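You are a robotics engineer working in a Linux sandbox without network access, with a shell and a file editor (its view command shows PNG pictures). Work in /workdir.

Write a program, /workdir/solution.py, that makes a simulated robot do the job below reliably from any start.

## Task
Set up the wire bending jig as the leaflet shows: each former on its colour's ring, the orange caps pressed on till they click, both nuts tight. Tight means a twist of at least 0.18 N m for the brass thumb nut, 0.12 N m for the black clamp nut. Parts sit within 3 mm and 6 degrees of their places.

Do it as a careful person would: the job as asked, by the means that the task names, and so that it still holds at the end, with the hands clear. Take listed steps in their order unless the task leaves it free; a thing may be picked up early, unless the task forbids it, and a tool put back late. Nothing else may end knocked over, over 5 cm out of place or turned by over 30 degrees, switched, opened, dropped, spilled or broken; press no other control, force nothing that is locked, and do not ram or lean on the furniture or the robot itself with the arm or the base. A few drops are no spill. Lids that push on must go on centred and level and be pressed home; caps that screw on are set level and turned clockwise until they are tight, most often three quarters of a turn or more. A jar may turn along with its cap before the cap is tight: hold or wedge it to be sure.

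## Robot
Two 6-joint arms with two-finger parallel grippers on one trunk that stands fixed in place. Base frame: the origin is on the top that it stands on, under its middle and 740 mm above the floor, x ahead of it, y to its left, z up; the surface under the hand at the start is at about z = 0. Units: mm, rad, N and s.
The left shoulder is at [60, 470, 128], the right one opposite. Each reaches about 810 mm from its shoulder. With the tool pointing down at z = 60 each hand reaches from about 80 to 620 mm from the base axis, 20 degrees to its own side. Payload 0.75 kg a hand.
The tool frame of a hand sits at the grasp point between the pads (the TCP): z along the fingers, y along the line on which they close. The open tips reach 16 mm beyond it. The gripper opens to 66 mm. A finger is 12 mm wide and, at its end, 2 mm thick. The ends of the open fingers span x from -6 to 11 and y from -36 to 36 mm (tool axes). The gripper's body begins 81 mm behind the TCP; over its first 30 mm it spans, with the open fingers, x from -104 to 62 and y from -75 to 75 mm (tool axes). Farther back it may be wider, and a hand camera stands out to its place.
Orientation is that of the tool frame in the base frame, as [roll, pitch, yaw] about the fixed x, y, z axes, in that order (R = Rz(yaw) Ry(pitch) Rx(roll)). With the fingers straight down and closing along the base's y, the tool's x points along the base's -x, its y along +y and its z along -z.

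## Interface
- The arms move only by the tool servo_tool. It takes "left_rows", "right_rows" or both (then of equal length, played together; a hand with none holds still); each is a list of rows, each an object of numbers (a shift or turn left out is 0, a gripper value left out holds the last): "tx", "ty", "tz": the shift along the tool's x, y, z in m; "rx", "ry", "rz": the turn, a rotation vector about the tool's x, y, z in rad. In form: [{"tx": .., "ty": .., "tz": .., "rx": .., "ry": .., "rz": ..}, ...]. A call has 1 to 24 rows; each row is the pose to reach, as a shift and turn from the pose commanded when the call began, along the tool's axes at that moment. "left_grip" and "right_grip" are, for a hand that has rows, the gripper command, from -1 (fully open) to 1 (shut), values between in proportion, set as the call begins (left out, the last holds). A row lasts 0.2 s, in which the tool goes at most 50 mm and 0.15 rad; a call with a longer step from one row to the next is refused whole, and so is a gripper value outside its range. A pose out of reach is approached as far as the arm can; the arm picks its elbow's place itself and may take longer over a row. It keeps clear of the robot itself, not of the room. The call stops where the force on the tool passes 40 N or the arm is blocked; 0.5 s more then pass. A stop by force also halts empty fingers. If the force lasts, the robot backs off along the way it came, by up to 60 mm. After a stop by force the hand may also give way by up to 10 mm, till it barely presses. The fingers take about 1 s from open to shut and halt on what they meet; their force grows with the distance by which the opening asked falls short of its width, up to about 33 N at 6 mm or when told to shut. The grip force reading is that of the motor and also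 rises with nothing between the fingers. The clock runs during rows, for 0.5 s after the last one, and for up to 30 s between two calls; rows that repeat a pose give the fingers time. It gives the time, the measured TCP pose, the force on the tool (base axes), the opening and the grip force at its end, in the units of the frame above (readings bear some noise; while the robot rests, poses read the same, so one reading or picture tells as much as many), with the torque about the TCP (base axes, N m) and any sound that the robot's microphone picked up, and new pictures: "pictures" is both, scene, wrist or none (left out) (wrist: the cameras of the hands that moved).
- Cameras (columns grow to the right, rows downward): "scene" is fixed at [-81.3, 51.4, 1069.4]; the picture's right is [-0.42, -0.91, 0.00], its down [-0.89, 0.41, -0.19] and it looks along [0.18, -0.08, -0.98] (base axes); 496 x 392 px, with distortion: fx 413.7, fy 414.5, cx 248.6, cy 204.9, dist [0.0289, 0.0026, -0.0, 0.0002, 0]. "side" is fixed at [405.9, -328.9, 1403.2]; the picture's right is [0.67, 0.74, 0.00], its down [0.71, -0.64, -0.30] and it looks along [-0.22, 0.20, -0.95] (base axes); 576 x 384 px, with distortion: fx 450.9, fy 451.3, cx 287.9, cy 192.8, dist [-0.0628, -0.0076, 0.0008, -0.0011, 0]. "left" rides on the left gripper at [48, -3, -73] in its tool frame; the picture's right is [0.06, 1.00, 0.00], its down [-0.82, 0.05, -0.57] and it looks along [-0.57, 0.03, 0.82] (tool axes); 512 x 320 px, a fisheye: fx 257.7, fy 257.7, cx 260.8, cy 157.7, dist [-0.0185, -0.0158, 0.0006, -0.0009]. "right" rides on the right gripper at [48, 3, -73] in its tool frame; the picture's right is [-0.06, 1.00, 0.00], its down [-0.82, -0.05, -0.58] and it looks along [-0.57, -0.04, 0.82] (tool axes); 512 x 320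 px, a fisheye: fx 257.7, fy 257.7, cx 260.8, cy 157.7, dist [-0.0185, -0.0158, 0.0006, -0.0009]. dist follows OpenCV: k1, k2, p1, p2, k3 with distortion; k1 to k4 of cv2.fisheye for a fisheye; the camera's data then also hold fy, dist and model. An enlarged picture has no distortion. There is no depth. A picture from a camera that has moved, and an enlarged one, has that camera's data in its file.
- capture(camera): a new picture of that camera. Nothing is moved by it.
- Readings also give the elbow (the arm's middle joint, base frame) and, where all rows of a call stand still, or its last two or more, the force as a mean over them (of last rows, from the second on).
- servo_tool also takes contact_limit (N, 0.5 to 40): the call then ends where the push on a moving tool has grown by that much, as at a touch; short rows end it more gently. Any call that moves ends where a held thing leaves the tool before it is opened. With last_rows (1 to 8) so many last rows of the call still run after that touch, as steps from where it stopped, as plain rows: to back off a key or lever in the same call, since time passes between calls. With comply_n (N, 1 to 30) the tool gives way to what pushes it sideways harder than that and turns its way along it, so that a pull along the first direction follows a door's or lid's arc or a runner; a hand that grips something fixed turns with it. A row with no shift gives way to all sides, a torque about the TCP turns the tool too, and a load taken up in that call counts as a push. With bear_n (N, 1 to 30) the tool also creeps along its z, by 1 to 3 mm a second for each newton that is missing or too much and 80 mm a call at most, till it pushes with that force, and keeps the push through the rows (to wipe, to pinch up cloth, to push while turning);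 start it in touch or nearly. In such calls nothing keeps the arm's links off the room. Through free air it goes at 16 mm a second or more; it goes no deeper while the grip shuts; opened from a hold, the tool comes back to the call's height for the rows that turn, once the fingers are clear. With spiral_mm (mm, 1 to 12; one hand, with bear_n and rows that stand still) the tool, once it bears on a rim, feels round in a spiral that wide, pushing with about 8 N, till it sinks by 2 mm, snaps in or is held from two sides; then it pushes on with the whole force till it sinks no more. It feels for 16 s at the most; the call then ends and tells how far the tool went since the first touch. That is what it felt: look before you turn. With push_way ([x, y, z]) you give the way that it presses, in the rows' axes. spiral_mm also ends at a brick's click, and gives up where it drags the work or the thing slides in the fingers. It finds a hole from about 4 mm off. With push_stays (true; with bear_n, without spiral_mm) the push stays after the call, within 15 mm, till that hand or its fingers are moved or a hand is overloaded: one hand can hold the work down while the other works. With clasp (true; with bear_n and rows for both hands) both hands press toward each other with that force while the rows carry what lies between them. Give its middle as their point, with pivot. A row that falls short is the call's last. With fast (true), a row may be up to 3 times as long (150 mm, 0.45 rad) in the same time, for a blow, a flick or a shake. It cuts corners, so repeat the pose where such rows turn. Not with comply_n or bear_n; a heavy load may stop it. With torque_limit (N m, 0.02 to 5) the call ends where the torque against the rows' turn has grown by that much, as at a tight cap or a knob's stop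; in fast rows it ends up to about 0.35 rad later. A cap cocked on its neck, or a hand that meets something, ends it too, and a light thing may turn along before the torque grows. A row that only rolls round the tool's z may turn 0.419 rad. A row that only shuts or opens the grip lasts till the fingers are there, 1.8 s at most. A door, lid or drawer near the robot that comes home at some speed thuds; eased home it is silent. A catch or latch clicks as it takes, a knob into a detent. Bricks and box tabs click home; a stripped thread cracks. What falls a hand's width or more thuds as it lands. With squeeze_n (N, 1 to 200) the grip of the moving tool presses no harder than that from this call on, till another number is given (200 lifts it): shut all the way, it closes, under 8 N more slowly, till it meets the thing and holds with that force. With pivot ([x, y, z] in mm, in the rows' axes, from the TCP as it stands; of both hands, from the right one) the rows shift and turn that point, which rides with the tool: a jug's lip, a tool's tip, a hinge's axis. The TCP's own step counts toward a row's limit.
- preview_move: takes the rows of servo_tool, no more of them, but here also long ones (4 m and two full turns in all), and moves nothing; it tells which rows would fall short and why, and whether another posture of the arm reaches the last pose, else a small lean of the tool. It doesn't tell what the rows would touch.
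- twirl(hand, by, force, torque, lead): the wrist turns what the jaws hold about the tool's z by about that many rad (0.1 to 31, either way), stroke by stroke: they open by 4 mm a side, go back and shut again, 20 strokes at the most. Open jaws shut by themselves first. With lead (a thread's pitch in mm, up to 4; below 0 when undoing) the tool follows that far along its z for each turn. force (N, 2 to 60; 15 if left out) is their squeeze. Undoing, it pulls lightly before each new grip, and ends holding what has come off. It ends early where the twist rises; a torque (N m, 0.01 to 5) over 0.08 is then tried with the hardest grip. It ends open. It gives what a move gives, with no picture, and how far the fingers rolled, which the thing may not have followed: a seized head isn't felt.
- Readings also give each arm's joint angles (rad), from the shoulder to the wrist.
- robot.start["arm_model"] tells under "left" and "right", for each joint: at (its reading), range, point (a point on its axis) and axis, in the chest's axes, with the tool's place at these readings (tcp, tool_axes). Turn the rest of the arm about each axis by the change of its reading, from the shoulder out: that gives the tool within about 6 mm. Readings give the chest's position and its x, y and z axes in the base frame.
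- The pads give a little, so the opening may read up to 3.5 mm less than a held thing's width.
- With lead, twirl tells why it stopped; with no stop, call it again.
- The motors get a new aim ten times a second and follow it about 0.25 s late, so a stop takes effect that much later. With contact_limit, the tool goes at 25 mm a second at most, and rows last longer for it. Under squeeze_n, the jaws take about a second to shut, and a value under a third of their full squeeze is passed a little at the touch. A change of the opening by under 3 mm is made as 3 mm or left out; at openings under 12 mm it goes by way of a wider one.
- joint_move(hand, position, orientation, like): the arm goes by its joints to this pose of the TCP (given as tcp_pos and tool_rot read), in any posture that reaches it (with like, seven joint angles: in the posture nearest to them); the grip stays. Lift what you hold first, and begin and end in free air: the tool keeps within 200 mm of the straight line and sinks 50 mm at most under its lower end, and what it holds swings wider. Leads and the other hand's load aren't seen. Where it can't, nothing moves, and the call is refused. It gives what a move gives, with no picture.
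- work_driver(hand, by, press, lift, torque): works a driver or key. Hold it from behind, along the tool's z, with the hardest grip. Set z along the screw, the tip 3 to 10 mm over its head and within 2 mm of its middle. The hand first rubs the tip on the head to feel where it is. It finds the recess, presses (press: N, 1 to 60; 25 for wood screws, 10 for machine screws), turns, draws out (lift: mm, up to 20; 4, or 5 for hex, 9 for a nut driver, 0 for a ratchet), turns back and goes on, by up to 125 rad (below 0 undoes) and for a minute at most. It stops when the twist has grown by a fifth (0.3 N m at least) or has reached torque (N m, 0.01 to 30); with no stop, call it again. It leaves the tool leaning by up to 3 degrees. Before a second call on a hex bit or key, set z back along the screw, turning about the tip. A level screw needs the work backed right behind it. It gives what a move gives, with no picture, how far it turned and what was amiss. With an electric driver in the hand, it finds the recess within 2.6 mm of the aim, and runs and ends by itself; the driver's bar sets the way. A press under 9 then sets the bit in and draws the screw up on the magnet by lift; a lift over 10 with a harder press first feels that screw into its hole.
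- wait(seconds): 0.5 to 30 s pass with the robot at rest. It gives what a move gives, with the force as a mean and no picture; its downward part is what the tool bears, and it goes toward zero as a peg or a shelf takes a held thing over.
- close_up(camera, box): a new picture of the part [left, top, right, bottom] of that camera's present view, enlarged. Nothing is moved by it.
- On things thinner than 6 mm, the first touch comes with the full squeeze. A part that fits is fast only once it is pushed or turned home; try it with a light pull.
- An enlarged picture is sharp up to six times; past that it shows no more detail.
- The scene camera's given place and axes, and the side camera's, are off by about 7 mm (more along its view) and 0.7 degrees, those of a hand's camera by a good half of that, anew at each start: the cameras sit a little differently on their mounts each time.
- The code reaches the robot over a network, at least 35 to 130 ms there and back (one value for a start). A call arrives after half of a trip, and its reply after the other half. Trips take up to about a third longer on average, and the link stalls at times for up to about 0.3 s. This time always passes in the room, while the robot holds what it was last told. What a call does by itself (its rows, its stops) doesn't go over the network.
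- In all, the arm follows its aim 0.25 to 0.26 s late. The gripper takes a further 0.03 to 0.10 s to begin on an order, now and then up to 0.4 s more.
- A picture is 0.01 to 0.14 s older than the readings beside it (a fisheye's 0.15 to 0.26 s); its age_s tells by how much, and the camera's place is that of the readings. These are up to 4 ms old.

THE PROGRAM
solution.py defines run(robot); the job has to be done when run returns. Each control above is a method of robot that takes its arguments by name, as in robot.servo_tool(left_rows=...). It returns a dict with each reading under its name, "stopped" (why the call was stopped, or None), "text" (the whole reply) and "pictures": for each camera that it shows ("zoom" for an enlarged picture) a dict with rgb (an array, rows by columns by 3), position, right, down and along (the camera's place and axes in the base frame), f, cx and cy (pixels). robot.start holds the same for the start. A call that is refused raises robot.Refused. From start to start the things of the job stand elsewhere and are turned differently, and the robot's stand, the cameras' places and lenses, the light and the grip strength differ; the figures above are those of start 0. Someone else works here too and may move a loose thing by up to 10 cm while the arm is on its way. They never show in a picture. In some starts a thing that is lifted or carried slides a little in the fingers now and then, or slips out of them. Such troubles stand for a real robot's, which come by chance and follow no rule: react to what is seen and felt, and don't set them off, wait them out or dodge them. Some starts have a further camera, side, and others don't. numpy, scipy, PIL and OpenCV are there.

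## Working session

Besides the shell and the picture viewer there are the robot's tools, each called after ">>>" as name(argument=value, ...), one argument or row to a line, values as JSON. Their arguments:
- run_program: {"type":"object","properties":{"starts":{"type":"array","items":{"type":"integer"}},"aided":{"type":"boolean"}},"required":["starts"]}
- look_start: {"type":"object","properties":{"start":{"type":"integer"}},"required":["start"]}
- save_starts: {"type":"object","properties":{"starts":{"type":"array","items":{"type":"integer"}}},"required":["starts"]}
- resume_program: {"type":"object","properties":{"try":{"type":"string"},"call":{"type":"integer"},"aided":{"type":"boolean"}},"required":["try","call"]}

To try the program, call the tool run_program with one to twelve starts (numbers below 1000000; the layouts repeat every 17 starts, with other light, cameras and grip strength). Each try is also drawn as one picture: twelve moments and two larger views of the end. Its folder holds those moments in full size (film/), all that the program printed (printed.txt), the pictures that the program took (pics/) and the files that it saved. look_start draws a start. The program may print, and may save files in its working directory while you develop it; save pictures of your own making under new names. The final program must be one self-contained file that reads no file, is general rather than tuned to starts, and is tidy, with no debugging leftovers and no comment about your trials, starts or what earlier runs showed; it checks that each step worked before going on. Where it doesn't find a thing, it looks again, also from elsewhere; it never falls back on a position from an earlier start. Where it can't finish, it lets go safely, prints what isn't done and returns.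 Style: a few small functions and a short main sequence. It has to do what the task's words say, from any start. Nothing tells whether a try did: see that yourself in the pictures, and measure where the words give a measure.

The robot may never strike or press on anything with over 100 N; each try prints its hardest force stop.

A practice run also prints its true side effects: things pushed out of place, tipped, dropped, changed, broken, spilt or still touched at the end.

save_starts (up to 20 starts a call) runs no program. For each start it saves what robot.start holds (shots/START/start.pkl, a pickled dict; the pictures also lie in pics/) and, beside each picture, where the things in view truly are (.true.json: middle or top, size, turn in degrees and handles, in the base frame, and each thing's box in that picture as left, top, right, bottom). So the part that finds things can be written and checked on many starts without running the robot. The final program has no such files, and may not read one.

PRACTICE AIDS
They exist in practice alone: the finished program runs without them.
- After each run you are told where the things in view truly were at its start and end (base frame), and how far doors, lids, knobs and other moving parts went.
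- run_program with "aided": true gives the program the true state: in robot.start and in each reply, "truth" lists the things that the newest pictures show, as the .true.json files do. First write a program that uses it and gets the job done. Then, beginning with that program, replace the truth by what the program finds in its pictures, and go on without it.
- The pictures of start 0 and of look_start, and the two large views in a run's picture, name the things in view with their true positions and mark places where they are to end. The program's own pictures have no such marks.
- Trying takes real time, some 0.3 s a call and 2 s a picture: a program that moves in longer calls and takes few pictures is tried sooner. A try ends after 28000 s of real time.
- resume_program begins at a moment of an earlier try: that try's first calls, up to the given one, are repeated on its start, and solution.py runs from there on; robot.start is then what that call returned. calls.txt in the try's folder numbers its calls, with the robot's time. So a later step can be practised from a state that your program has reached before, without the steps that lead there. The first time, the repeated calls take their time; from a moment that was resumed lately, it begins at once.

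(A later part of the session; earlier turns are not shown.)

View /workdir/dev/v.png

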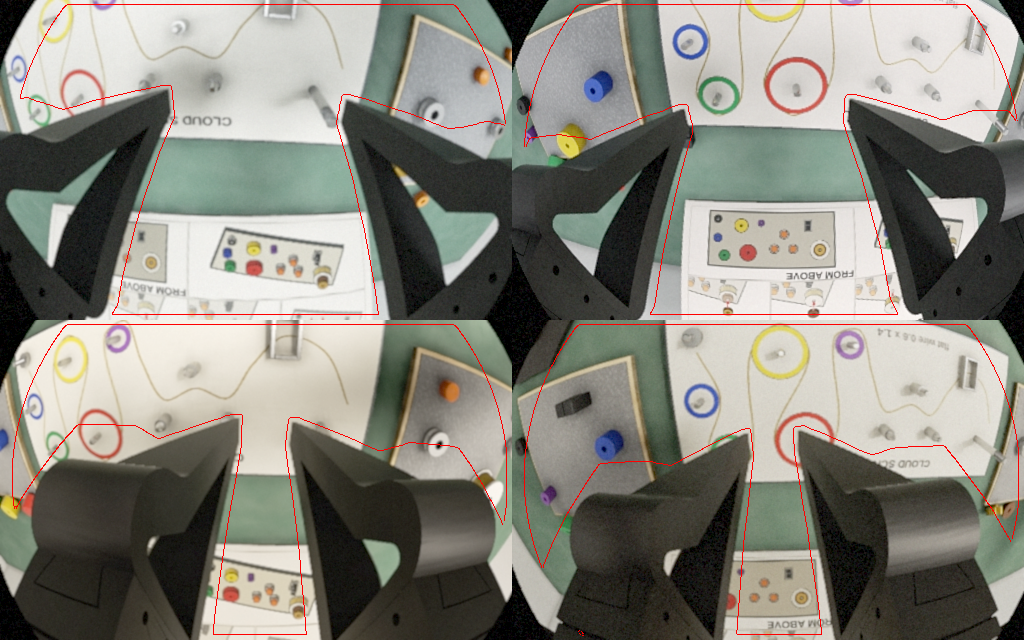

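```bash
cd /workdir && ls -la . src dev runs && cat build.sh
```

```text
.:
total 68
drwxr-xr-x  8 agent agent  4096 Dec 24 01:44 .
drwxr-xr-x 22 root  root   4096 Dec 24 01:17 ..
-rwxr-xr-x  1 agent agent   396 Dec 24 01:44 build.sh
drwxr-xr-x  2 agent agent  4096 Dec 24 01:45 dev
drwxr-xr-x  2 agent agent  4096 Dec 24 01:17 pics
drwxr-xr-x 10 agent agent  4096 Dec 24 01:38 runs
drwxr-xr-x 28 agent agent  4096 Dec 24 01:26 shots
-rw-r--r--  1 agent agent 28572 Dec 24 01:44 solution.py
drwxr-xr-x  2 agent agent  4096 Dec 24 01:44 src
drwxr-xr-x  3 agent agent  4096 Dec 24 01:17 start0

dev:
total 10488
drwxr-xr-x 2 agent agent    4096 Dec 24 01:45 .
drwxr-xr-x 8 agent agent    4096 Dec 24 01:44 ..
-rw-r--r-- 1 agent agent    1143 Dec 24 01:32 an1.py
-rw-r--r-- 1 agent agent    2456 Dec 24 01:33 an2.py
-rw-r--r-- 1 agent agent    1343 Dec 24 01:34 an3.py
-rw-r--r-- 1 agent agent     801 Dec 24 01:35 an4.py
-rw-r--r-- 1 agent agent  115225 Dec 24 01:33 cal.pkl
-rw-r--r-- 1 agent agent    1195 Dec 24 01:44 exp_collect.py
-rw-r--r-- 1 agent agent    1705 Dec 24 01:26 explib.py
-rw-r--r-- 1 agent agent    2760 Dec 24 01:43 fing.py
-rw-r--r-- 1 agent agent    2215 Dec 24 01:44 hook.py
-rw-r--r-- 1 agent agent   25112 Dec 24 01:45 lib.py
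-rw-r--r-- 1 agent agent 2809940 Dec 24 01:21 m1.png
-rw-r--r-- 1 agent agent 2682046 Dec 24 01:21 m2.png
-rw-r--r-- 1 agent agent 2685267 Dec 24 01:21 m3.png
-rw-r--r-- 1 agent agent 1256843 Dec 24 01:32 plate.png
-rw-r--r-- 1 agent agent    2073 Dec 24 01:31 platemap.py
-rw-r--r-- 1 agent agent     776 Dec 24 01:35 plot.py
-rw-r--r-- 1 agent agent    1506 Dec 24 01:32 pm2.py
-rw-r--r-- 1 agent agent     357 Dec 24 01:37 show.py
-rw-r--r-- 1 agent agent    1437 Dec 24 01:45 t1.py
-rw-r--r-- 1 agent agent    3572 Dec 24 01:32 track.py
-rw-r--r-- 1 agent agent     849 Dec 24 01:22 truth.py
-rw-r--r-- 1 agent agent 1080051 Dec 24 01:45 v.png

runs:
total 40
drwxr-xr-x 10 agent agent 4096 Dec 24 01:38 .
drwxr-xr-x  8 agent agent 4096 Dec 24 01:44 ..
drwxr-xr-x  4 agent agent 4096 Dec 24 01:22 002_start4
drwxr-xr-x  4 agent agent 4096 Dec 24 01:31 004_start0
drwxr-xr-x  4 agent agent 4096 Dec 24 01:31 004_start4
drwxr-xr-x  4 agent agent 4096 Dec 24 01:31 004_start7
drwxr-xr-x  4 agent agent 4096 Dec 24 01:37 005_start4
drwxr-xr-x  4 agent agent 4096 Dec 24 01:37 005_start5
drwxr-xr-x  4 agent agent 4096 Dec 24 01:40 006_start5
drwxr-xr-x  4 agent agent 4096 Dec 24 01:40 006_start9

src:
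total 40
drwxr-xr-x 2 agent agent 4096 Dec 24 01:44 .
drwxr-xr-x 8 agent agent 4096 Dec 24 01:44 ..
-rw-r--r-- 1 agent agent 3593 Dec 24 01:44 a_base.py
-rw-r--r-- 1 agent agent 9661 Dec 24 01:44 b_sight.py
-rw-r--r-- 1 agent agent 9621 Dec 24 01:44 d_arm.py
-rw-r--r-- 1 agent agent 2237 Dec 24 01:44 f_start.py
#!/bin/bash
# ./build.sh            -> final program;  ./build.sh dev [extra.py] -> with logging hook
cd /workdir
if [ "$1" = dev ]; then (echo 'import os; os.environ["OPENBLAS_NUM_THREADS"]="1"'; cat src/*.py $2 dev/hook.py; cat dev/hook2.py 2>/dev/null) > solution.py; else cat src/*.py > solution.py; fi
cat src/*.py > dev/lib.py; python3 -c "import ast;ast.parse(open('solution.py').read())"
```

```bash
cd /workdir && cat src/a_base.py src/b_sight.py
```

```text
"""Sets up the wire bending jig in the leaflet's order.

Lengths are in mm and angles in rad. Poses are 4 x 4 matrices in the bench frame, whose origin lies
on the table under the middle of the jig plate. Each arm learns where its hand and camera truly are
from its views of the plate; parts are found by fitting their shapes to the hand cameras' pictures.
"""
from dataclasses import dataclass, field
from functools import cached_property, lru_cache
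from itertools import product

import cv2
import numpy as np
from numpy.linalg import inv, norm
from scipy import ndimage
from scipy.interpolate import CubicSpline
from scipy.spatial.transform import Rotation

# ---------------------------------------------------------------- geometry

X, Y, Z = np.eye(3)


class Setback(Exception):
    """A step did not work and has to be tried anew."""


def unit(v):
    return v / np.maximum(norm(v, axis=-1, keepdims=True), 1e-9)


def dot(a, b):
    return (a * b).sum(-1)


def angle(a, b):
    return np.arccos(np.clip(dot(unit(a), unit(b)), -1, 1))


def heading(a):
    return np.stack([np.cos(a), np.sin(a), np.zeros_like(a)], -1)


def frame(origin=(0, 0, 0), axes=np.eye(3)):
    origin = np.asarray(origin, float)
    pose = np.zeros(np.broadcast_shapes(origin.shape[:-1], axes.shape[:-2]) + (4, 4))
    pose[..., :3, :3], pose[..., :3, 3], pose[..., 3, 3] = axes, origin, 1
    return pose


def turn(vector):
    """The pose that turns by a rotation vector."""
    vector = np.array(vector, float)
    return frame(axes=Rotation.from_rotvec(vector.reshape(-1, 3)).as_matrix().reshape(vector.shape + (3,)))


def to_pose(step):
    """The pose for six numbers: a shift and a rotation vector."""
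    return frame(step[..., :3]) @ turn(step[..., 3:])


def to_step(pose):
    vector = Rotation.from_matrix(pose[..., :3, :3].reshape(-1, 3, 3)).as_rotvec()
    return np.concatenate([pose[..., :3, 3], vector.reshape(pose.shape[:-2] + (3,))], -1)


def rotate(pose, vectors):
    return vectors @ np.swapaxes(pose[..., :3, :3], -1, -2)


def apply(pose, points):
    return rotate(pose, points) + (pose[..., None, :3, 3] if pose.ndim > 2 else pose[:3, 3])


def downward(place, yaw, pitch=0.0, roll=0.0):
    """A tool pose with the fingers down and the camera looking ahead along the yaw."""
    return frame(place) @ turn(yaw * Z) @ turn((np.pi + pitch) * Y) @ turn(roll * X)


def robust_step(slopes, misses, scales, prior, pull):
    """Solves slopes @ step = misses despite outliers; the prior draws the step toward pull."""
    step = np.zeros(slopes.shape[1])
    for scale in scales:
        weighted = slopes.T / (1 + ((slopes @ step - misses) / scale) ** 2) ** 2
        information = weighted @ slopes
        step = np.linalg.solve(information + prior, weighted @ misses + prior @ pull)
    return step, information


# ---------------------------------------------------------------- the jig and its parts

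SHEET = 15.0
SHEET_HALF = np.array([75.0, 170.0])
RINGS = {"red former": (36, -62, 23.3), "green former": (46, -126, 15.8), "blue former": (-2, -146, 12.8),
         "yellow former": (-38, -82, 19.3), "purple former": (-46, -28, 9.8)}
AXLES = [(24, 8), (-16, 33), (24, 58)]
SPINDLE, STUD, SOCKET = (28, 130), (-56, -148), (-40, 98)
PRINTED_WIRE = [[(6.5, 149.1), (-9.8, 141.2), (-25.4, 132.1), (-33.4, 123.3), (-38.7, 112.4)],
                [(-25.9, 82), (-16.4, 74.6), (-0.8, 66), (4.3, 62.6), (8, 57.8), (7.7, 52.2), (1.9, 40.9),
                 (0.1, 35.2), (0.8, 29.7), (6.3, 18.1), (8.3, 12.6), (7.5, 7.2), (2.8, 2.9), (-8.7, -2.5),
                 (-31, -10.3)]]


# ---------------------------------------------------------------- pictures

TIP = np.array([2.6, 0.0, 16.0])
FINGER_END = np.array([(8.66, 7.15, -16), (5, 1.43, 0), (5, -0.07, 0), (-5, -0.07, 0), (-10.38, 1.38, -16)])
FINGER_OUTLINE = np.array([(-28, 3.5, -66), (-5.5, -0.4, 0.5), (5.3, -0.4, 0.5), (5.3, 1.9, 0.5), (15, 16, -40),
                           (24, 15, -52), (25, 27, -53), (10, 45, -80), (-20, 5, -90)])


def both_fingers(points, gap):
    """Points given from one fingertip, as they lie on each finger in the tool frame."""
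    return [(points + TIP + gap / 2 * Y) * [1, side, 1] for side in (1, -1)]


def along_line(corners, fractions):
    return np.concatenate([a + np.outer(fractions, b - a) for a, b in zip(corners, corners[1:])])


def sample(image, pixels):
    """The image's values at an array of pixel places."""
    flat = np.float32(pixels).reshape(-1, 2)
    padded = np.resize(flat, (len(flat) // 512 + 1, 512, 2))
    values = cv2.remap(image, padded, None, cv2.INTER_LINEAR, borderMode=cv2.BORDER_REPLICATE)
    return values.reshape((-1,) + image.shape[2:])[:len(flat)].reshape(pixels.shape[:-1] + image.shape[2:])


class Shot:
    """A hand camera's picture, with the camera's pose."""

    def __init__(self, data, tool, mount, gap, white):
        self.data, self.pose, self.mount, self.gap = data, tool @ mount, mount, gap
        self.rgb = np.float32(data["rgb"] / (255 * white))
        self.fisheye = data.get("model") == "fisheye"
        self.middle = np.array([data["cx"], data["cy"]])

    @property
    def tool(self):
        return self.pose @ inv(self.mount)

    def pixels(self, points):
        """Where points given in the camera's frame show."""
        if self.fisheye:
            off = norm(points[..., :2], axis=-1) + 1e-9
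            bearing = np.minimum(np.arctan2(off, points[..., 2]), 1.5)
            scale = bearing * np.polyval([*self.data["dist"][::-1], 1], bearing ** 2) / off
        else:
            scale = 1 / np.maximum(points[..., 2], 1)
        return self.middle + self.data["f"] * scale[..., None] * points[..., :2]

    def project(self, points):
        return self.pixels(apply(inv(self.pose), points))

    @cached_property
    def clear(self):
        """1 where the view is blocked neither by the fingers nor by the picture's rim."""
        mask = np.zeros(self.rgb.shape[:2], np.float32)
        mask[3:-3, 3:-3] = 1
        if self.fisheye:
            mask *= cv2.circle(np.zeros_like(mask), tuple(map(int, self.middle)), 250, 1, -1)
        for outline in both_fingers(FINGER_OUTLINE, self.gap):
            points = along_line(np.vstack([outline, outline[:1]]), np.arange(8) / 8)
            cv2.fillPoly(mask, [np.int32(self.pixels(apply(inv(self.mount), points)))], 0)
        return cv2.erode(mask, np.ones((5, 5)))

    def shows(self, pixels):
        return sample(self.clear, pixels) > 0.9

    def across(self, pose, points, tangents):
        """For edge points of a body at a pose: pixels, edge normals and their response to a move of the body."""
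        moved = inv(self.pose) @ pose @ to_pose(np.vstack([np.zeros(6), 1e-4 * np.eye(6)]))
        pixels = self.pixels(apply(moved, points))
        normals = unit(self.pixels(apply(moved[0], points + 0.1 * tangents)) - pixels[0])[:, ::-1] * [1, -1]
        return pixels[0], normals, dot(pixels[1:] - pixels[0], normals).T / 1e-4


def profiles(image, pixels, normals, offsets):
    """The image's values across each edge point, averaged a little along the edge."""
    lines = pixels[:, None] + offsets[:, None] * normals[:, None]
    return sum(sample(image, lines + side * normals[:, None, ::-1] * [1, -1]) for side in (-1.2, 0, 1.2)) / 3


def peaks(response, offsets):
    """The offset and height of each row's peak; a peak at the row's end has no height."""
    rows, best = np.arange(len(response)), response.argmax(1)
    inner = np.clip(best, 1, len(offsets) - 2)
    before, at, after = (response[rows, inner + k] for k in (-1, 0, 1))
    shift = np.clip(0.5 * (before - after) / np.minimum(before - 2 * at + after, -1e-9), -1, 1)
    return offsets[inner] + shift * (offsets[1] - offsets[0]), at * (best == inner)


def brightening(image, pixels, normals, reach, lines=False):
    """The offset and strength of the steepest rise (for lines: the deepest dip) across each edge point."""
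    offsets = np.arange(-reach - 3, reach + 3.01, 0.5)
    values = profiles(image, pixels, normals, offsets)
    response = np.where(np.reshape(lines, (-1, 1)), 7.5 * ndimage.gaussian_filter1d(values, 2.5, order=2),
                        2 * ndimage.gaussian_filter1d(values, 1.5, order=1))
    return peaks(response[:, 6:-6], offsets[6:-6])


@lru_cache
def sheet_marks():
    """Points on the sheet's border (sort 0), rings (1) and printed wire (2), with their tangents."""
    marks = []
    for out in (X, -X, Y, -Y):
        side = np.cross(Z, out)
        reach, length = abs(out[:2]) @ SHEET_HALF, abs(side[:2]) @ SHEET_HALF
        marks += [(reach * out + s * side, side, 0) for s in np.arange(3 - length, length - 2, 3)]
    for x, y, radius in RINGS.values():
        for out, side in product(heading(np.arange(0, 2 * np.pi, 3 / radius)), (1, -1)):
            marks.append(([x, y, 0] + (radius + 2.1 * side) * out, side * np.cross(out, Z), 1))
    for wire in PRINTED_WIRE:
        run = np.r_[0, np.cumsum(norm(np.diff(wire, axis=0), axis=1))]
        curve = CubicSpline(run, np.c_[wire, 0 * run])
        marks += [(curve(s), unit(curve(s, 1)), 2) for s in np.arange(0, run[-1], 2)]
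    points, tangents, sorts = map(np.array, zip(*marks))
    return points + SHEET * Z, tangents, sorts


def track_plate(shot, reaches, doubt, cover=None):
    """Corrects the shot's pose by the plate's print. Returns how far off the tool may still be, in mm."""
    points, tangents, sorts = sheet_marks()
    image = shot.rgb.min(2) / np.percentile(shot.rgb.min(2), 95)
    visible = shot.clear if cover is None else shot.clear * (1 - cover)
    tool = believed = shot.tool
    points, tangents = apply(inv(tool), points), rotate(inv(tool), tangents)
    prior = np.diag(np.repeat([0.3, 60], 3) ** 2) / doubt ** 2
    for reach in reaches:
        pixels, normals, slopes = shot.across(tool, points, tangents)
        misses, strength = brightening(image, pixels, normals, reach, sorts == 2)
        seen = (sample(visible, pixels) > 0.9) & ((sorts == 0) | (reach < 10))
        used = seen & (strength > 0.025) & (sample(visible, pixels + misses[:, None] * normals) > 0.9)
        step, information = robust_step(slopes[used], misses[used], np.geomspace(reach, max(0.3, reach / 12), 7),
                                        prior, to_step(inv(tool) @ believed))
        tool = tool @ to_pose(step)
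    agreeing = (abs(slopes @ step - misses)[used] < 0.8).sum()
    if agreeing < max(70, 0.45 * seen.sum()):
        return np.inf
    shot.pose = believed @ inv(tool) @ shot.pose
    return np.sqrt(np.trace(inv(information + 1e-6 * np.eye(6))[:3, :3]))


def table_grid(low, high, pitch, height):
    xs, ys = (np.arange(a, b, pitch) for a, b in zip(low, high))
    return np.stack(np.broadcast_arrays(xs[:, None], ys, float(height)), -1)


def spot_plate(shot):
    """The plate's rough pose: where a bright sheet of its size lies on darker ground."""
    grid = table_grid((-400, -500), (400, 500), 4, SHEET)
    pattern = np.float32((abs(table_grid((-96, -188), (97, 189), 4, 0)[..., :2]) < SHEET_HALF).all(-1))
    pattern -= pattern.mean()
    light = np.clip(shot.rgb.min(2) / np.percentile(shot.rgb.min(2), 95), 0.35, 0.75) - 0.55
    best, plate = -np.inf, None
    for yaw in np.radians(np.arange(-30, 31, 3)):
        middle = frame([280, 0, 0]) @ turn(yaw * Z)
        match = cv2.filter2D(sample(light * shot.clear, shot.project(apply(middle, grid))), -1, pattern)
        if match.max() > best:
            best, plate = match.max(), middle @ frame(grid.reshape(-1, 3)[match.argmax()] - SHEET * Z)
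    return plate


def sheet_colour(shot):
    """The tint that the white sheet has in this camera."""
    pixels = shot.project(table_grid(-SHEET_HALF + 5, SHEET_HALF - 4, 5, SHEET))
    colours = sample(np.float32(shot.data["rgb"]), pixels)[shot.shows(pixels)]
    colours = colours[colours.max(1) <= max(245, np.percentile(colours.max(1), 30))]
    return np.median(colours / (colours.mean(1, keepdims=True) + 1e-6), 0)


def fit_mount(shots):
    """The camera's pose in the tool frame, from the outline of the fingertips; None if it doesn't show."""
    change = np.eye(4)
    prior = np.diag(np.repeat([0.05, 1500], 3) ** 2)
    for reach in (60, 50, 35, 20, 10, 5, 3, 3):
        found = []
        for shot in shots:
            image = np.log(shot.rgb.mean(2) + 0.15)
            for outline, side in zip(both_fingers(FINGER_END, shot.gap), (1, -1)):
                long_edges = np.repeat([True, False, True, True], 12)
                points = along_line(outline, np.linspace(0.12, 0.88, 12))[long_edges]
                tangents = side * np.repeat(unit(outline[:-1] - outline[1:]), 12, 0)[long_edges]
                pixels, normals, slopes = shot.across(shot.tool @ change, points, tangents)
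                misses, strength = brightening(image, pixels, normals, reach)
                found.append(np.c_[slopes, misses][strength > 0.03])
        found = np.vstack(found)
        step, _ = robust_step(found[:, :6], found[:, 6], np.geomspace(reach, reach / 4, 6), prior, -to_step(change))
        change = change @ to_pose(step)
    agreeing = (abs(found[:, :6] @ step - found[:, 6]) < 1.5).sum()
    return inv(change) @ shots[0].mount if agreeing > 40 * len(shots) else None
```

```bash
cd /workdir && cat src/d_arm.py src/f_start.py dev/hook.py dev/exp_collect.py dev/show.py
```

```text
# ---------------------------------------------------------------- the arms

JOINT_LOW = np.array([-2.2, -1.3, 0.2, -2.2, 0.35, -2.95])
JOINT_HIGH = np.array([2.2, 1.36, 2.8, 2.2, 2.12, 2.95])
FRICTION = np.array([5.3, 8.8, 6.2, 1.6, 1.5, 4.1]) / 1000
STIFFNESS = np.array([43, 265, 227, 10.4, 37, 10.4]) * 1000
ERROR_SPREAD = np.r_[[0.05] * 6, 0.03, 0.03, 0.02, 0.02, 25, 25, 8, 0.015, 0.015, 0.05, [0.7] * 3, [0.005] * 3]
OPEN = 66.0
TRAVEL_HEIGHT = 112.0


class Arm:
    """One arm with its camera. Its joints are reckoned from the tool's pose as the motors read it."""

    def __init__(self, robot, name):
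        self.robot, self.name, self.side = robot, name, 1 if name == "left" else -1
        model = robot.start["arm_model"][name]
        links = np.array([*np.array(model["point"])[[1, 3, 5]], model["tcp"]])
        self.shoulder = links[0] + robot.start["chest position"]
        self.lengths = norm(np.diff(links, axis=0), axis=1)
        self.base = frame(self.shoulder)
        self.errors, self.views, self.rest = np.zeros(len(ERROR_SPREAD)), [], np.zeros(6)
        self.white = np.ones(3)
        self.read(robot.start)
        self.aim = self.joints
        camera = robot.start["pictures"][name]
        axes = Rotation.from_matrix(np.c_[camera["right"], camera["down"], camera["along"]]).as_matrix()
        self.mount = inv(self.forward(self.joints)) @ frame(camera["position"] - self.shoulder, axes)

    def read(self, reply):
        axes = Rotation.from_euler("xyz", reply[self.name + "_tool_rot"]).as_matrix()
        self.joints = self.backward(frame(reply[self.name + "_tcp_pos"] - self.shoulder, axes))
        self.gap, self.reply = reply[self.name + "_finger_gap"], reply
        return reply

    def elbow_and_wrist(self, q):
        out, upper, fore = heading(q[..., 0]), q[..., 1:2], q[..., 1:2] + q[..., 2:3]
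        elbow = self.lengths[0] * (out * np.sin(upper) + Z * np.cos(upper))
        return elbow, elbow + self.lengths[1] * (out * np.sin(fore) + Z * np.cos(fore))

    def forward(self, q):
        """The tool's pose from the shoulder, for an arm without errors."""
        pose = frame(self.elbow_and_wrist(q)[1]) @ turn(q[..., :1] * Z) @ turn((q[..., 1:2] + q[..., 2:3]) * Y)
        return pose @ turn(q[..., 3:4] * Z) @ turn(q[..., 4:5] * Y) @ turn(q[..., 5:] * Z) @ frame(self.lengths[2] * Z)

    def backward(self, pose):
        upper, fore, hand = self.lengths
        wrist = pose[..., :3, 3] - hand * pose[..., :3, 2]
        swing = np.arctan2(wrist[..., 1], wrist[..., 0])
        bend = np.arccos(np.clip((dot(wrist, wrist) - upper ** 2 - fore ** 2) / (2 * upper * fore), -1, 1))
        lean = angle(wrist, Z) - np.arctan2(fore * np.sin(bend), upper + fore * np.cos(bend))
        r = turn(-(lean + bend)[..., None] * Y) @ turn(-swing[..., None] * Z) @ pose
        return np.stack([swing, lean, bend, np.arctan2(r[..., 1, 2], r[..., 0, 2]), angle(r[..., :3, 2], Z),
                         np.arctan2(r[..., 2, 1], -r[..., 2, 0])], -1)

    def bent(self, q, errors):
        """What the joints are truly off by: their offsets and their sag under the arm's weight."""
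        upper, fore = np.sin(q[..., 1]), np.sin(q[..., 1] + q[..., 2])
        pitch = np.cos(q[..., 1] + q[..., 2]) * np.sin(q[..., 4]) + fore * np.cos(q[..., 3]) * np.cos(q[..., 4])
        load = np.stack([upper + 0.55 * fore, fore, -fore * np.sin(q[..., 3]) * np.sin(q[..., 4]), pitch], -1)
        return errors[..., :6] + (errors[..., 6:10] * load) @ np.eye(6)[1:5]

    def modelled(self, q, errors):
        arm = self.forward(q + self.bent(q, errors))
        return self.base @ to_pose(errors[..., 10:16]) @ arm @ to_pose(errors[..., 16:])

    def unexplained(self, q):
        """What the model missed at the latest view of the plate; it fades away from that posture."""
        near = np.exp(-(norm(q - self.views[-1][0], axis=-1) / 0.5) ** 4) if self.views else 0 * q[..., 0]
        return to_pose(near[..., None] * self.rest)

    def pose_at(self, q):
        return self.modelled(q, self.errors) @ self.unexplained(q)

    @property
    def pose(self):
        return self.pose_at(self.joints)

    def joints_for(self, pose):
        target = inv(self.base @ to_pose(self.errors[10:16])) @ pose
        q = self.backward(target)
        for _ in range(2):
            q = self.backward(target @ inv(to_pose(self.errors[16:]) @ self.unexplained(q))) - self.bent(q, self.errors)
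        q[..., 5] = (q[..., 5] + np.pi) % (2 * np.pi) - np.pi
        return q

    @property
    def foot(self):
        return apply(self.base, self.errors[10:13])

    def bearing(self, place):
        return np.arctan2(place[1] - self.foot[1], place[0] - self.foot[0])

    def learn(self, pose):
        """Fits the arm's errors anew, now that the tool has been seen at this pose."""
        self.views.append((self.joints, pose))
        q, seen = map(np.array, zip(*self.views[:12], *self.views[12:][-40:]))
        nudges = np.vstack([0 * ERROR_SPREAD, 1e-3 * np.diag(ERROR_SPREAD)])
        for _ in range(3 if len(q) < 6 else 1):
            misses = to_step(inv(self.modelled(q, (self.errors + nudges)[:, None])) @ seen) / np.repeat([0.5, 0.003], 3)
            misses = misses.reshape(len(nudges), -1)
            step, _ = robust_step((misses[0] - misses[1:]).T / 1e-3, misses[0], (1e3, 6, 6), np.eye(len(ERROR_SPREAD)),
                                  -self.errors / ERROR_SPREAD)
            self.errors = self.errors + step * ERROR_SPREAD
        self.rest = to_step(inv(self.modelled(self.joints, self.errors)) @ pose)

    def look(self, place=None, width=0.0):
        """The camera's whole view, or an enlarged one that is about that wide around a place."""
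        if place is None:
            data = self.robot.capture(camera=self.name)["pictures"][self.name]
        else:
            whole = Shot(self.robot.start["pictures"][self.name], self.pose, self.mount, self.gap, self.white)
            half = int(np.clip(whole.data["f"] * np.arctan(width / 2 / norm(place - whole.pose[:3, 3])), 28, 158))
            u, v = np.clip(whole.project(place), half, np.array(whole.rgb.shape[1::-1]) - half).astype(int).tolist()
            data = self.robot.close_up(camera=self.name, box=[u - half, v - half, u + half, v + half])["pictures"]["zoom"]
        return Shot(data, self.pose, self.mount, self.gap, self.white)

    def play(self, path, gap=None, **options):
        """Commands a run of joint postures, one a row. Returns all that the robot reported."""
        report = ""
        if gap is not None:
            options[self.name + "_grip"] = float(np.clip(1 - 2 * gap / OPEN, -1, 1))
        for start in range(0, len(path), 24):
            postures = np.array(path[start:start + 24])
            steps = to_step(inv(self.forward(self.aim)) @ self.forward(postures)) / np.repeat([1000, 1], 3)
            rows = [dict(zip(("tx", "ty", "tz", "rx", "ry", "rz"), step.tolist())) for step in steps]
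            reply = self.read(self.robot.servo_tool(**{self.name + "_rows": rows}, **options))
            report += reply["text"]
            self.aim = self.joints if reply["stopped"] else postures[-1]
            if reply["stopped"]:
                break
        return report

    def paced(self, corners, speed):
        """Rows along a line of postures, eased in and out, at about that many mm a row."""
        fine = np.vstack([along_line(np.array(corners), np.arange(6) / 6), corners[-1]])
        poses = self.forward(fine)
        steps = to_step(inv(poses[:-1]) @ poses[1:])
        run = np.r_[0, np.cumsum(np.maximum(norm(steps[:, :3], axis=1) / speed, norm(steps[:, 3:], axis=1) / 0.14))]
        pace = np.r_[0.5, np.ones(max(int(np.ceil(run[-1] - 1)), 0)), 0.5]
        return [np.array([np.interp(s, run, joint) for joint in fine.T]) for s in np.cumsum(pace) / pace.sum() * run[-1]]

    def follow(self, corners, speed, gap=None):
        """Moves through free air, leading each joint by its friction so that it ends on its aim."""
        path = np.array(self.paced([self.aim, *corners], speed))
        led = path + FRICTION * np.clip(np.diff([self.joints, *path], axis=0) / 0.001, -1, 1)
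        self.play([*led, led[-1], led[-1], path[-1]], gap)
        if self.reply["stopped"]:
            raise Setback(f"the {self.name} arm was stopped: {self.reply['stopped']}")
        lag = self.joints - self.aim
        self.aim = self.aim + lag - np.clip(0.6 * lag, -0.003, 0.003)

    def line(self, pose, speed=14.0, gap=None):
        """Moves the tool straight to a pose."""
        start = self.pose
        steps = np.outer(np.arange(1, 5) / 4, to_step(inv(start) @ pose))
        self.follow(self.joints_for(start @ to_pose(steps)), speed, gap)

    def travel(self, pose, gap=None):
        """Moves to a pose by way of a height that clears everything on the bench."""
        ends = np.array([self.pose, pose])
        ends[:, 2, 3] = np.maximum(ends[:, 2, 3], TRAVEL_HEIGHT)
        way = self.pose_at(np.linspace(*self.joints_for(ends), 8))
        way[:, 2, 3] = np.linspace(*ends[:, 2, 3], 8)
        self.follow([*self.joints_for(way), self.joints_for(pose)], 36.0, gap)

    def settle(self, pose, tolerance=0.7):
        """Works the tool onto a nearby pose against the joints' friction."""
        for _ in range(4):
            miss = to_step(inv(pose @ frame(TIP)) @ self.pose @ frame(TIP))
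            if norm(miss * [1, 1, 0.6, 30, 30, 30]) < tolerance:
                break
            self.follow([self.joints_for(pose)], 14.0)

    def grip(self, gap, **options):
        return self.play([self.aim] * 4, gap, **options)


# ---------------------------------------------------------------- getting to know the bench

def park(arm):
    arm.travel(downward(apply(arm.base, np.array([270, -30 * arm.side, 60])), 0.0))


def find_plate(arm):
    """Ties the arm's frame to the plate, looking from several places if need be."""
    for x, y in ((290, 70), (250, 150), (330, 0), (220, 20)):
        arm.travel(downward([x, arm.side * y - 40, 200], -0.3 * arm.side, 0.3), OPEN)
        shot = arm.look()
        plate = spot_plate(shot)
        shot.pose = inv(plate) @ shot.pose
        if track_plate(shot, (25, 25, 15, 15, 8, 4, 3, 2, 2), 30) < 3:
            arm.base, arm.white = inv(plate) @ arm.base, sheet_colour(shot)
            arm.learn(shot.tool)
            return
    raise Setback("the jig plate was not found")


def find_mount(arm):
    """Measures how the camera sits on the hand, with the white sheet behind the fingertips."""
    for x, y in ((-35, 50), (-45, 20), (-25, 70)):
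        arm.travel(downward([x, arm.side * y, 120], 0.0), 56)
        shots = [arm.look(apply(arm.pose, TIP), 90)]
        arm.grip(24)
        shots.append(arm.look(apply(arm.pose, TIP), 90))
        mount = fit_mount(shots)
        if mount is not None:
            arm.views = [(q, pose @ arm.mount @ inv(mount)) for q, pose in arm.views]
            arm.mount = mount
            return
    raise Setback(f"the {arm.name} fingertips were not seen")


def calibrate(arm):
    """Shows the arm the plate from many postures, so that it learns its errors."""
    find_plate(arm)
    find_mount(arm)
    for x, y, z, yaw, pitch, roll in ((-20, 90, 115, 0, 0, 0), (-20, 100, 125, 0.1, 0.45, 0), (-20, 110, 120, 0.7, -0.3, 0.3),
                                      (-20, 110, 125, 1.5, 0, -0.4), (10, 110, 125, 2.7, 0, 0), (0, 200, 130, 1.6, 0.35, 0),
                                      (0, 290, 170, 1.5, 0, 0), (90, 330, 130, 1.8, 0, 0)):
        arm.travel(downward([x, arm.side * y, z], -arm.side * yaw, pitch, arm.side * roll), OPEN)
        shot = arm.look()
        if track_plate(shot, (20, 12, 8, 4, 3, 2, 2), 10) < 3:
            arm.learn(shot.tool)
    if len(arm.views) < 6:
        raise Setback(f"the {arm.name} camera saw too little of the plate")


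# ---- dev hook
import pickle as _pk, time as _t, traceback as _tb, os as _os
cv2.setNumThreads(1)
class _Log:
    def __init__(s,robot):
        s.robot=robot; s.start=robot.start; s.Refused=robot.Refused; s.n=0; s.t=0; s.truth=robot.start.get('truth'); s.f=open('log.pkl','wb'); s.txt=open('dev.txt','w'); s.tag=''; s.k=0
        s.put('start',{a:b for a,b in robot.start.items() if a!='pictures'})
    def put(s,kind,d): _pk.dump((kind,s.n,s.tag,d),s.f); s.f.flush()
    def __getattr__(s,n):
        def f(**k):
            r=getattr(s.robot,n)(**k); s.n+=1; s.t=r.get('t',s.t)
            if r.get('truth') and r['pictures']: s.truth=r['truth']
            s.put('call',(n,k,{a:b for a,b in r.items() if a!='pictures'}))
            ex=[l for l in r['text'].split('\n') if not l.startswith(('left_','right_','chest','t:','left joints','right joints','hardest','stops so')) and 'times; it has' not in l and l.strip()]
            if (ex and n not in('capture','close_up')) or r['stopped']: D('  >>',n,r['stopped'],ex)
            return r
        return f
def D(*a):
    with np.printoptions(precision=2,suppress=True,linewidth=250):
        print(f'[{LOG.n} {LOG.t:.0f}s #{LOG.k}]',*[round(float(x),2) if isinstance(x,(float,np.floating)) else x for x in a],file=LOG.txt,flush=True)
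_look=Arm.look
def _lk(self,place=None,width=0.):
    s=_look(self,place,width); LOG.k+=1
    LOG.put('shot',dict(k=LOG.k,data={**s.data,'rgb':cv2.imencode('.png',s.data['rgb'],[cv2.IMWRITE_PNG_COMPRESSION,1])[1]},tool=s.tool,mount=s.mount,gap=s.gap,white=self.white,arm=self.name,place=place,truth=LOG.truth))
    return s
Arm.look=_lk
_tp=track_plate
def track_plate(shot,*a,**k):
    b=shot.tool; r=_tp(shot,*a,**k); D('plate',r,to_step(inv(b)@shot.tool)*[1,1,1,57,57,57]); LOG.put('tracked',(LOG.k,shot.pose)); return r
_fm=fit_mount
def fit_mount(shots):
    m=_fm(shots); D('mount',None if m is None else to_step(inv(shots[0].mount)@m)*[1,1,1,57,57,57]); return m
_run=run
def run(robot):
    global LOG
    LOG=_Log(robot); t0=_t.time()
    try: _run(LOG)
    except Exception: D(_tb.format_exc()); print('CRASH',_tb.format_exc()[-400:])
    print('real',round(_t.time()-t0),'cpu',round(_t.process_time()),'pics',LOG.k)
def run(robot):
    arms=[Arm(robot,'left'),Arm(robot,'right')]
    TR=robot.start['truth']; C=np.array([t['centre'] for t in TR if 'plate' in t['name']][0]); C[2]=0
    park(arms[1])
    rng=np.random.default_rng(0)
    for arm in arms:
        robot.tag='cal'; calibrate(arm); D(arm.name,'errors',arm.errors/ERROR_SPREAD, 'foot',arm.foot+C)
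        robot.tag='survey'
        for x,y,yaw in ((150,370,.15),(150,240,.4),(40,240,.6),(50,360,.3),(-60,220,.9),(-110,150,1.3)):
            p=np.array([x,arm.side*y,190.]); arm.travel(downward(p,arm.bearing(p),.1)); arm.look()
        names=[t['name'] for t in TR]; todo=[t for t in TR if 'plate' not in t['name'] and (t['centre'][1]-C[1])*arm.side>0]
        for t in todo:
            p=np.array(t['centre'])-C; robot.tag=t['name']
            b=arm.bearing(p); r=norm((p-arm.foot)[:2]); o=max(0,200-r)*heading(b)
            arm.travel(downward(p*[1,1,0]+o+[0,0,95],b)); arm.look(p,110)
            for u in robot.truth:
                if u['name'] not in names and arm.side<0: names.append(u['name']); todo.append(u); D('new',u)
            arm.line(downward(p*[1,1,0]+o/2+[0,0,72],b+rng.choice([-1,1])*1.0)); arm.look(p,90)
        park(arm)
import cv2,numpy as np
def grid(ims,cols=4,size=None,fn='/workdir/dev/v.png'):
    size=size or (ims[0].shape[1],ims[0].shape[0])
    ims=[cv2.resize(np.ascontiguousarray(i),size,interpolation=cv2.INTER_AREA) for i in ims]; ims+=[ims[0]*0]*(-len(ims)%cols)
    cv2.imwrite(fn,np.vstack([np.hstack(ims[i:i+cols]) for i in range(0,len(ims),cols)])[:,:,::-1])
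```

>>> run_program(
  starts=[0,4],
  aided=true,
)

```text
start 0: the program ran to its end; ended at 195 s after 131 calls; force stops 0; side effects: none; picture: runs/007_start0/film.png
truly, at the start (base frame, mm): wire jig plate middle [230.0, -5.0, 35.0], turned -90.0 degrees; gold wire spool middle [370.0, 379.0, 22.0], turned -62.0 degrees; brown brake disc middle [296.0, 397.0, 15.0], turned -146.0 degrees; steel roller middle [234.0, 417.0, 12.0], turned 124.0 degrees; steel roller middle [167.0, 393.0, 7.0], turned 76.0 degrees; steel roller middle [262.0, 245.0, 17.0], turned -90.0 degrees; red former middle [347.0, -226.0, 20.0], turned 59.0 degrees; yellow former middle [381.0, -357.0, 10.0], turned 42.0 degrees; green former middle [341.0, -288.0, 20.0], turned -15.0 degrees; blue former middle [217.0, -427.0, 15.0], turned -29.0 degrees; purple former middle [320.0, -338.0, 20.0], turned -136.0 degrees; slotted wire guide middle [209.0, -282.0, 26.0], turned 2.0 degrees; brass thumb nut middle [376.0, 249.0, 8.0], turned 53.0 degrees; orange axle cap middle [376.0, 191.0, 8.0], turned 57.0 degrees; orange axle cap middle [316.0, 207.0, 18.0], turned -76.0 degrees; orange axle cap middle [210.0, 245.0, 18.0], turned -90.0 degrees
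truly, at the end (base frame, mm): wire jig plate middle [230.0, -5.0, 35.0], turned -90.0 degrees; gold wire spool middle [370.0, 379.0, 22.0], turned -62.0 degrees; brown brake disc middle [296.0, 397.0, 15.0], turned -146.0 degrees; steel roller middle [234.0, 417.0, 12.0], turned 124.0 degrees; steel roller middle [167.0, 393.0, 7.0], turned 76.0 degrees; steel roller middle [262.0, 245.0, 17.0], turned -90.0 degrees; red former middle [347.0, -226.0, 20.0], turned 59.0 degrees; yellow former middle [381.0, -357.0, 10.0], turned 42.0 degrees; green former middle [341.0, -288.0, 20.0], turned -15.0 degrees; blue former middle [217.0, -427.0, 15.0], turned -29.0 degrees; purple former middle [320.0, -338.0, 20.0], turned -136.0 degrees; slotted wire guide middle [209.0, -282.0, 26.0], turned 2.0 degrees; brass thumb nut middle [376.0, 249.0, 8.0], turned 53.0 degrees; orange axle cap middle [376.0, 191.0, 8.0], turned 57.0 degrees; orange axle cap middle [316.0, 207.0, 18.0], turned -76.0 degrees; orange axle cap middle [210.0, 245.0, 18.0], turned -90.0 degrees
real 226 cpu 6 pics 64

start 4: the program ran to its end; ended at 197 s after 131 calls; force stops 0; side effects: none; picture: runs/007_start4/film.png
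truly, at the start (base frame, mm): wire jig plate middle [280.0, -5.0, 35.0], turned -90.0 degrees; gold wire spool middle [398.0, 422.0, 21.0], turned 74.0 degrees; brown brake disc middle [370.0, 297.0, 15.0], turned -90.0 degrees; steel roller middle [214.0, 411.0, 7.0], turned -97.0 degrees; steel roller middle [313.0, 381.0, 17.0], turned 91.0 degrees; steel roller middle [312.0, 245.0, 17.0], turned -90.0 degrees; red former middle [428.0, -284.0, 16.0], turned -5.0 degrees; yellow former middle [372.0, -323.0, 20.0], turned -90.0 degrees; green former middle [418.0, -392.0, 17.0], turned 127.0 degrees; blue former middle [308.0, -250.0, 20.0], turned -90.0 degrees; purple former middle [367.0, -431.0, 10.0], turned 114.0 degrees; slotted wire guide middle [372.0, -180.0, 7.0], turned 82.0 degrees; brass thumb nut middle [370.0, 237.0, 18.0], turned -90.0 degrees; orange axle cap middle [217.0, 371.0, 8.0], turned -113.0 degrees; orange axle cap middle [260.0, 305.0, 18.0], turned -90.0 degrees; orange axle cap middle [434.0, 304.0, 8.0], turned -67.0 degrees
truly, at the end (base frame, mm): wire jig plate middle [280.0, -5.0, 35.0], turned -90.0 degrees; gold wire spool middle [398.0, 422.0, 21.0], turned 74.0 degrees; brown brake disc middle [370.0, 297.0, 15.0], turned -90.0 degrees; steel roller middle [214.0, 411.0, 7.0], turned -97.0 degrees; steel roller middle [313.0, 381.0, 17.0], turned 91.0 degrees; steel roller middle [312.0, 245.0, 17.0], turned -90.0 degrees; red former middle [428.0, -284.0, 16.0], turned -5.0 degrees; yellow former middle [372.0, -323.0, 20.0], turned -90.0 degrees; green former middle [418.0, -392.0, 17.0], turned 127.0 degrees; blue former middle [308.0, -250.0, 20.0], turned -90.0 degrees; purple former middle [367.0, -431.0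, 10.0], turned 114.0 degrees; slotted wire guide middle [372.0, -180.0, 7.0], turned 82.0 degrees; brass thumb nut middle [370.0, 237.0, 18.0], turned -90.0 degrees; orange axle cap middle [217.0, 371.0, 8.0], turned -113.0 degrees; orange axle cap middle [260.0, 305.0, 18.0], turned -90.0 degrees; orange axle cap middle [434.0, 304.0, 8.0], turned -67.0 degrees
real 226 cpu 6 pics 64
```

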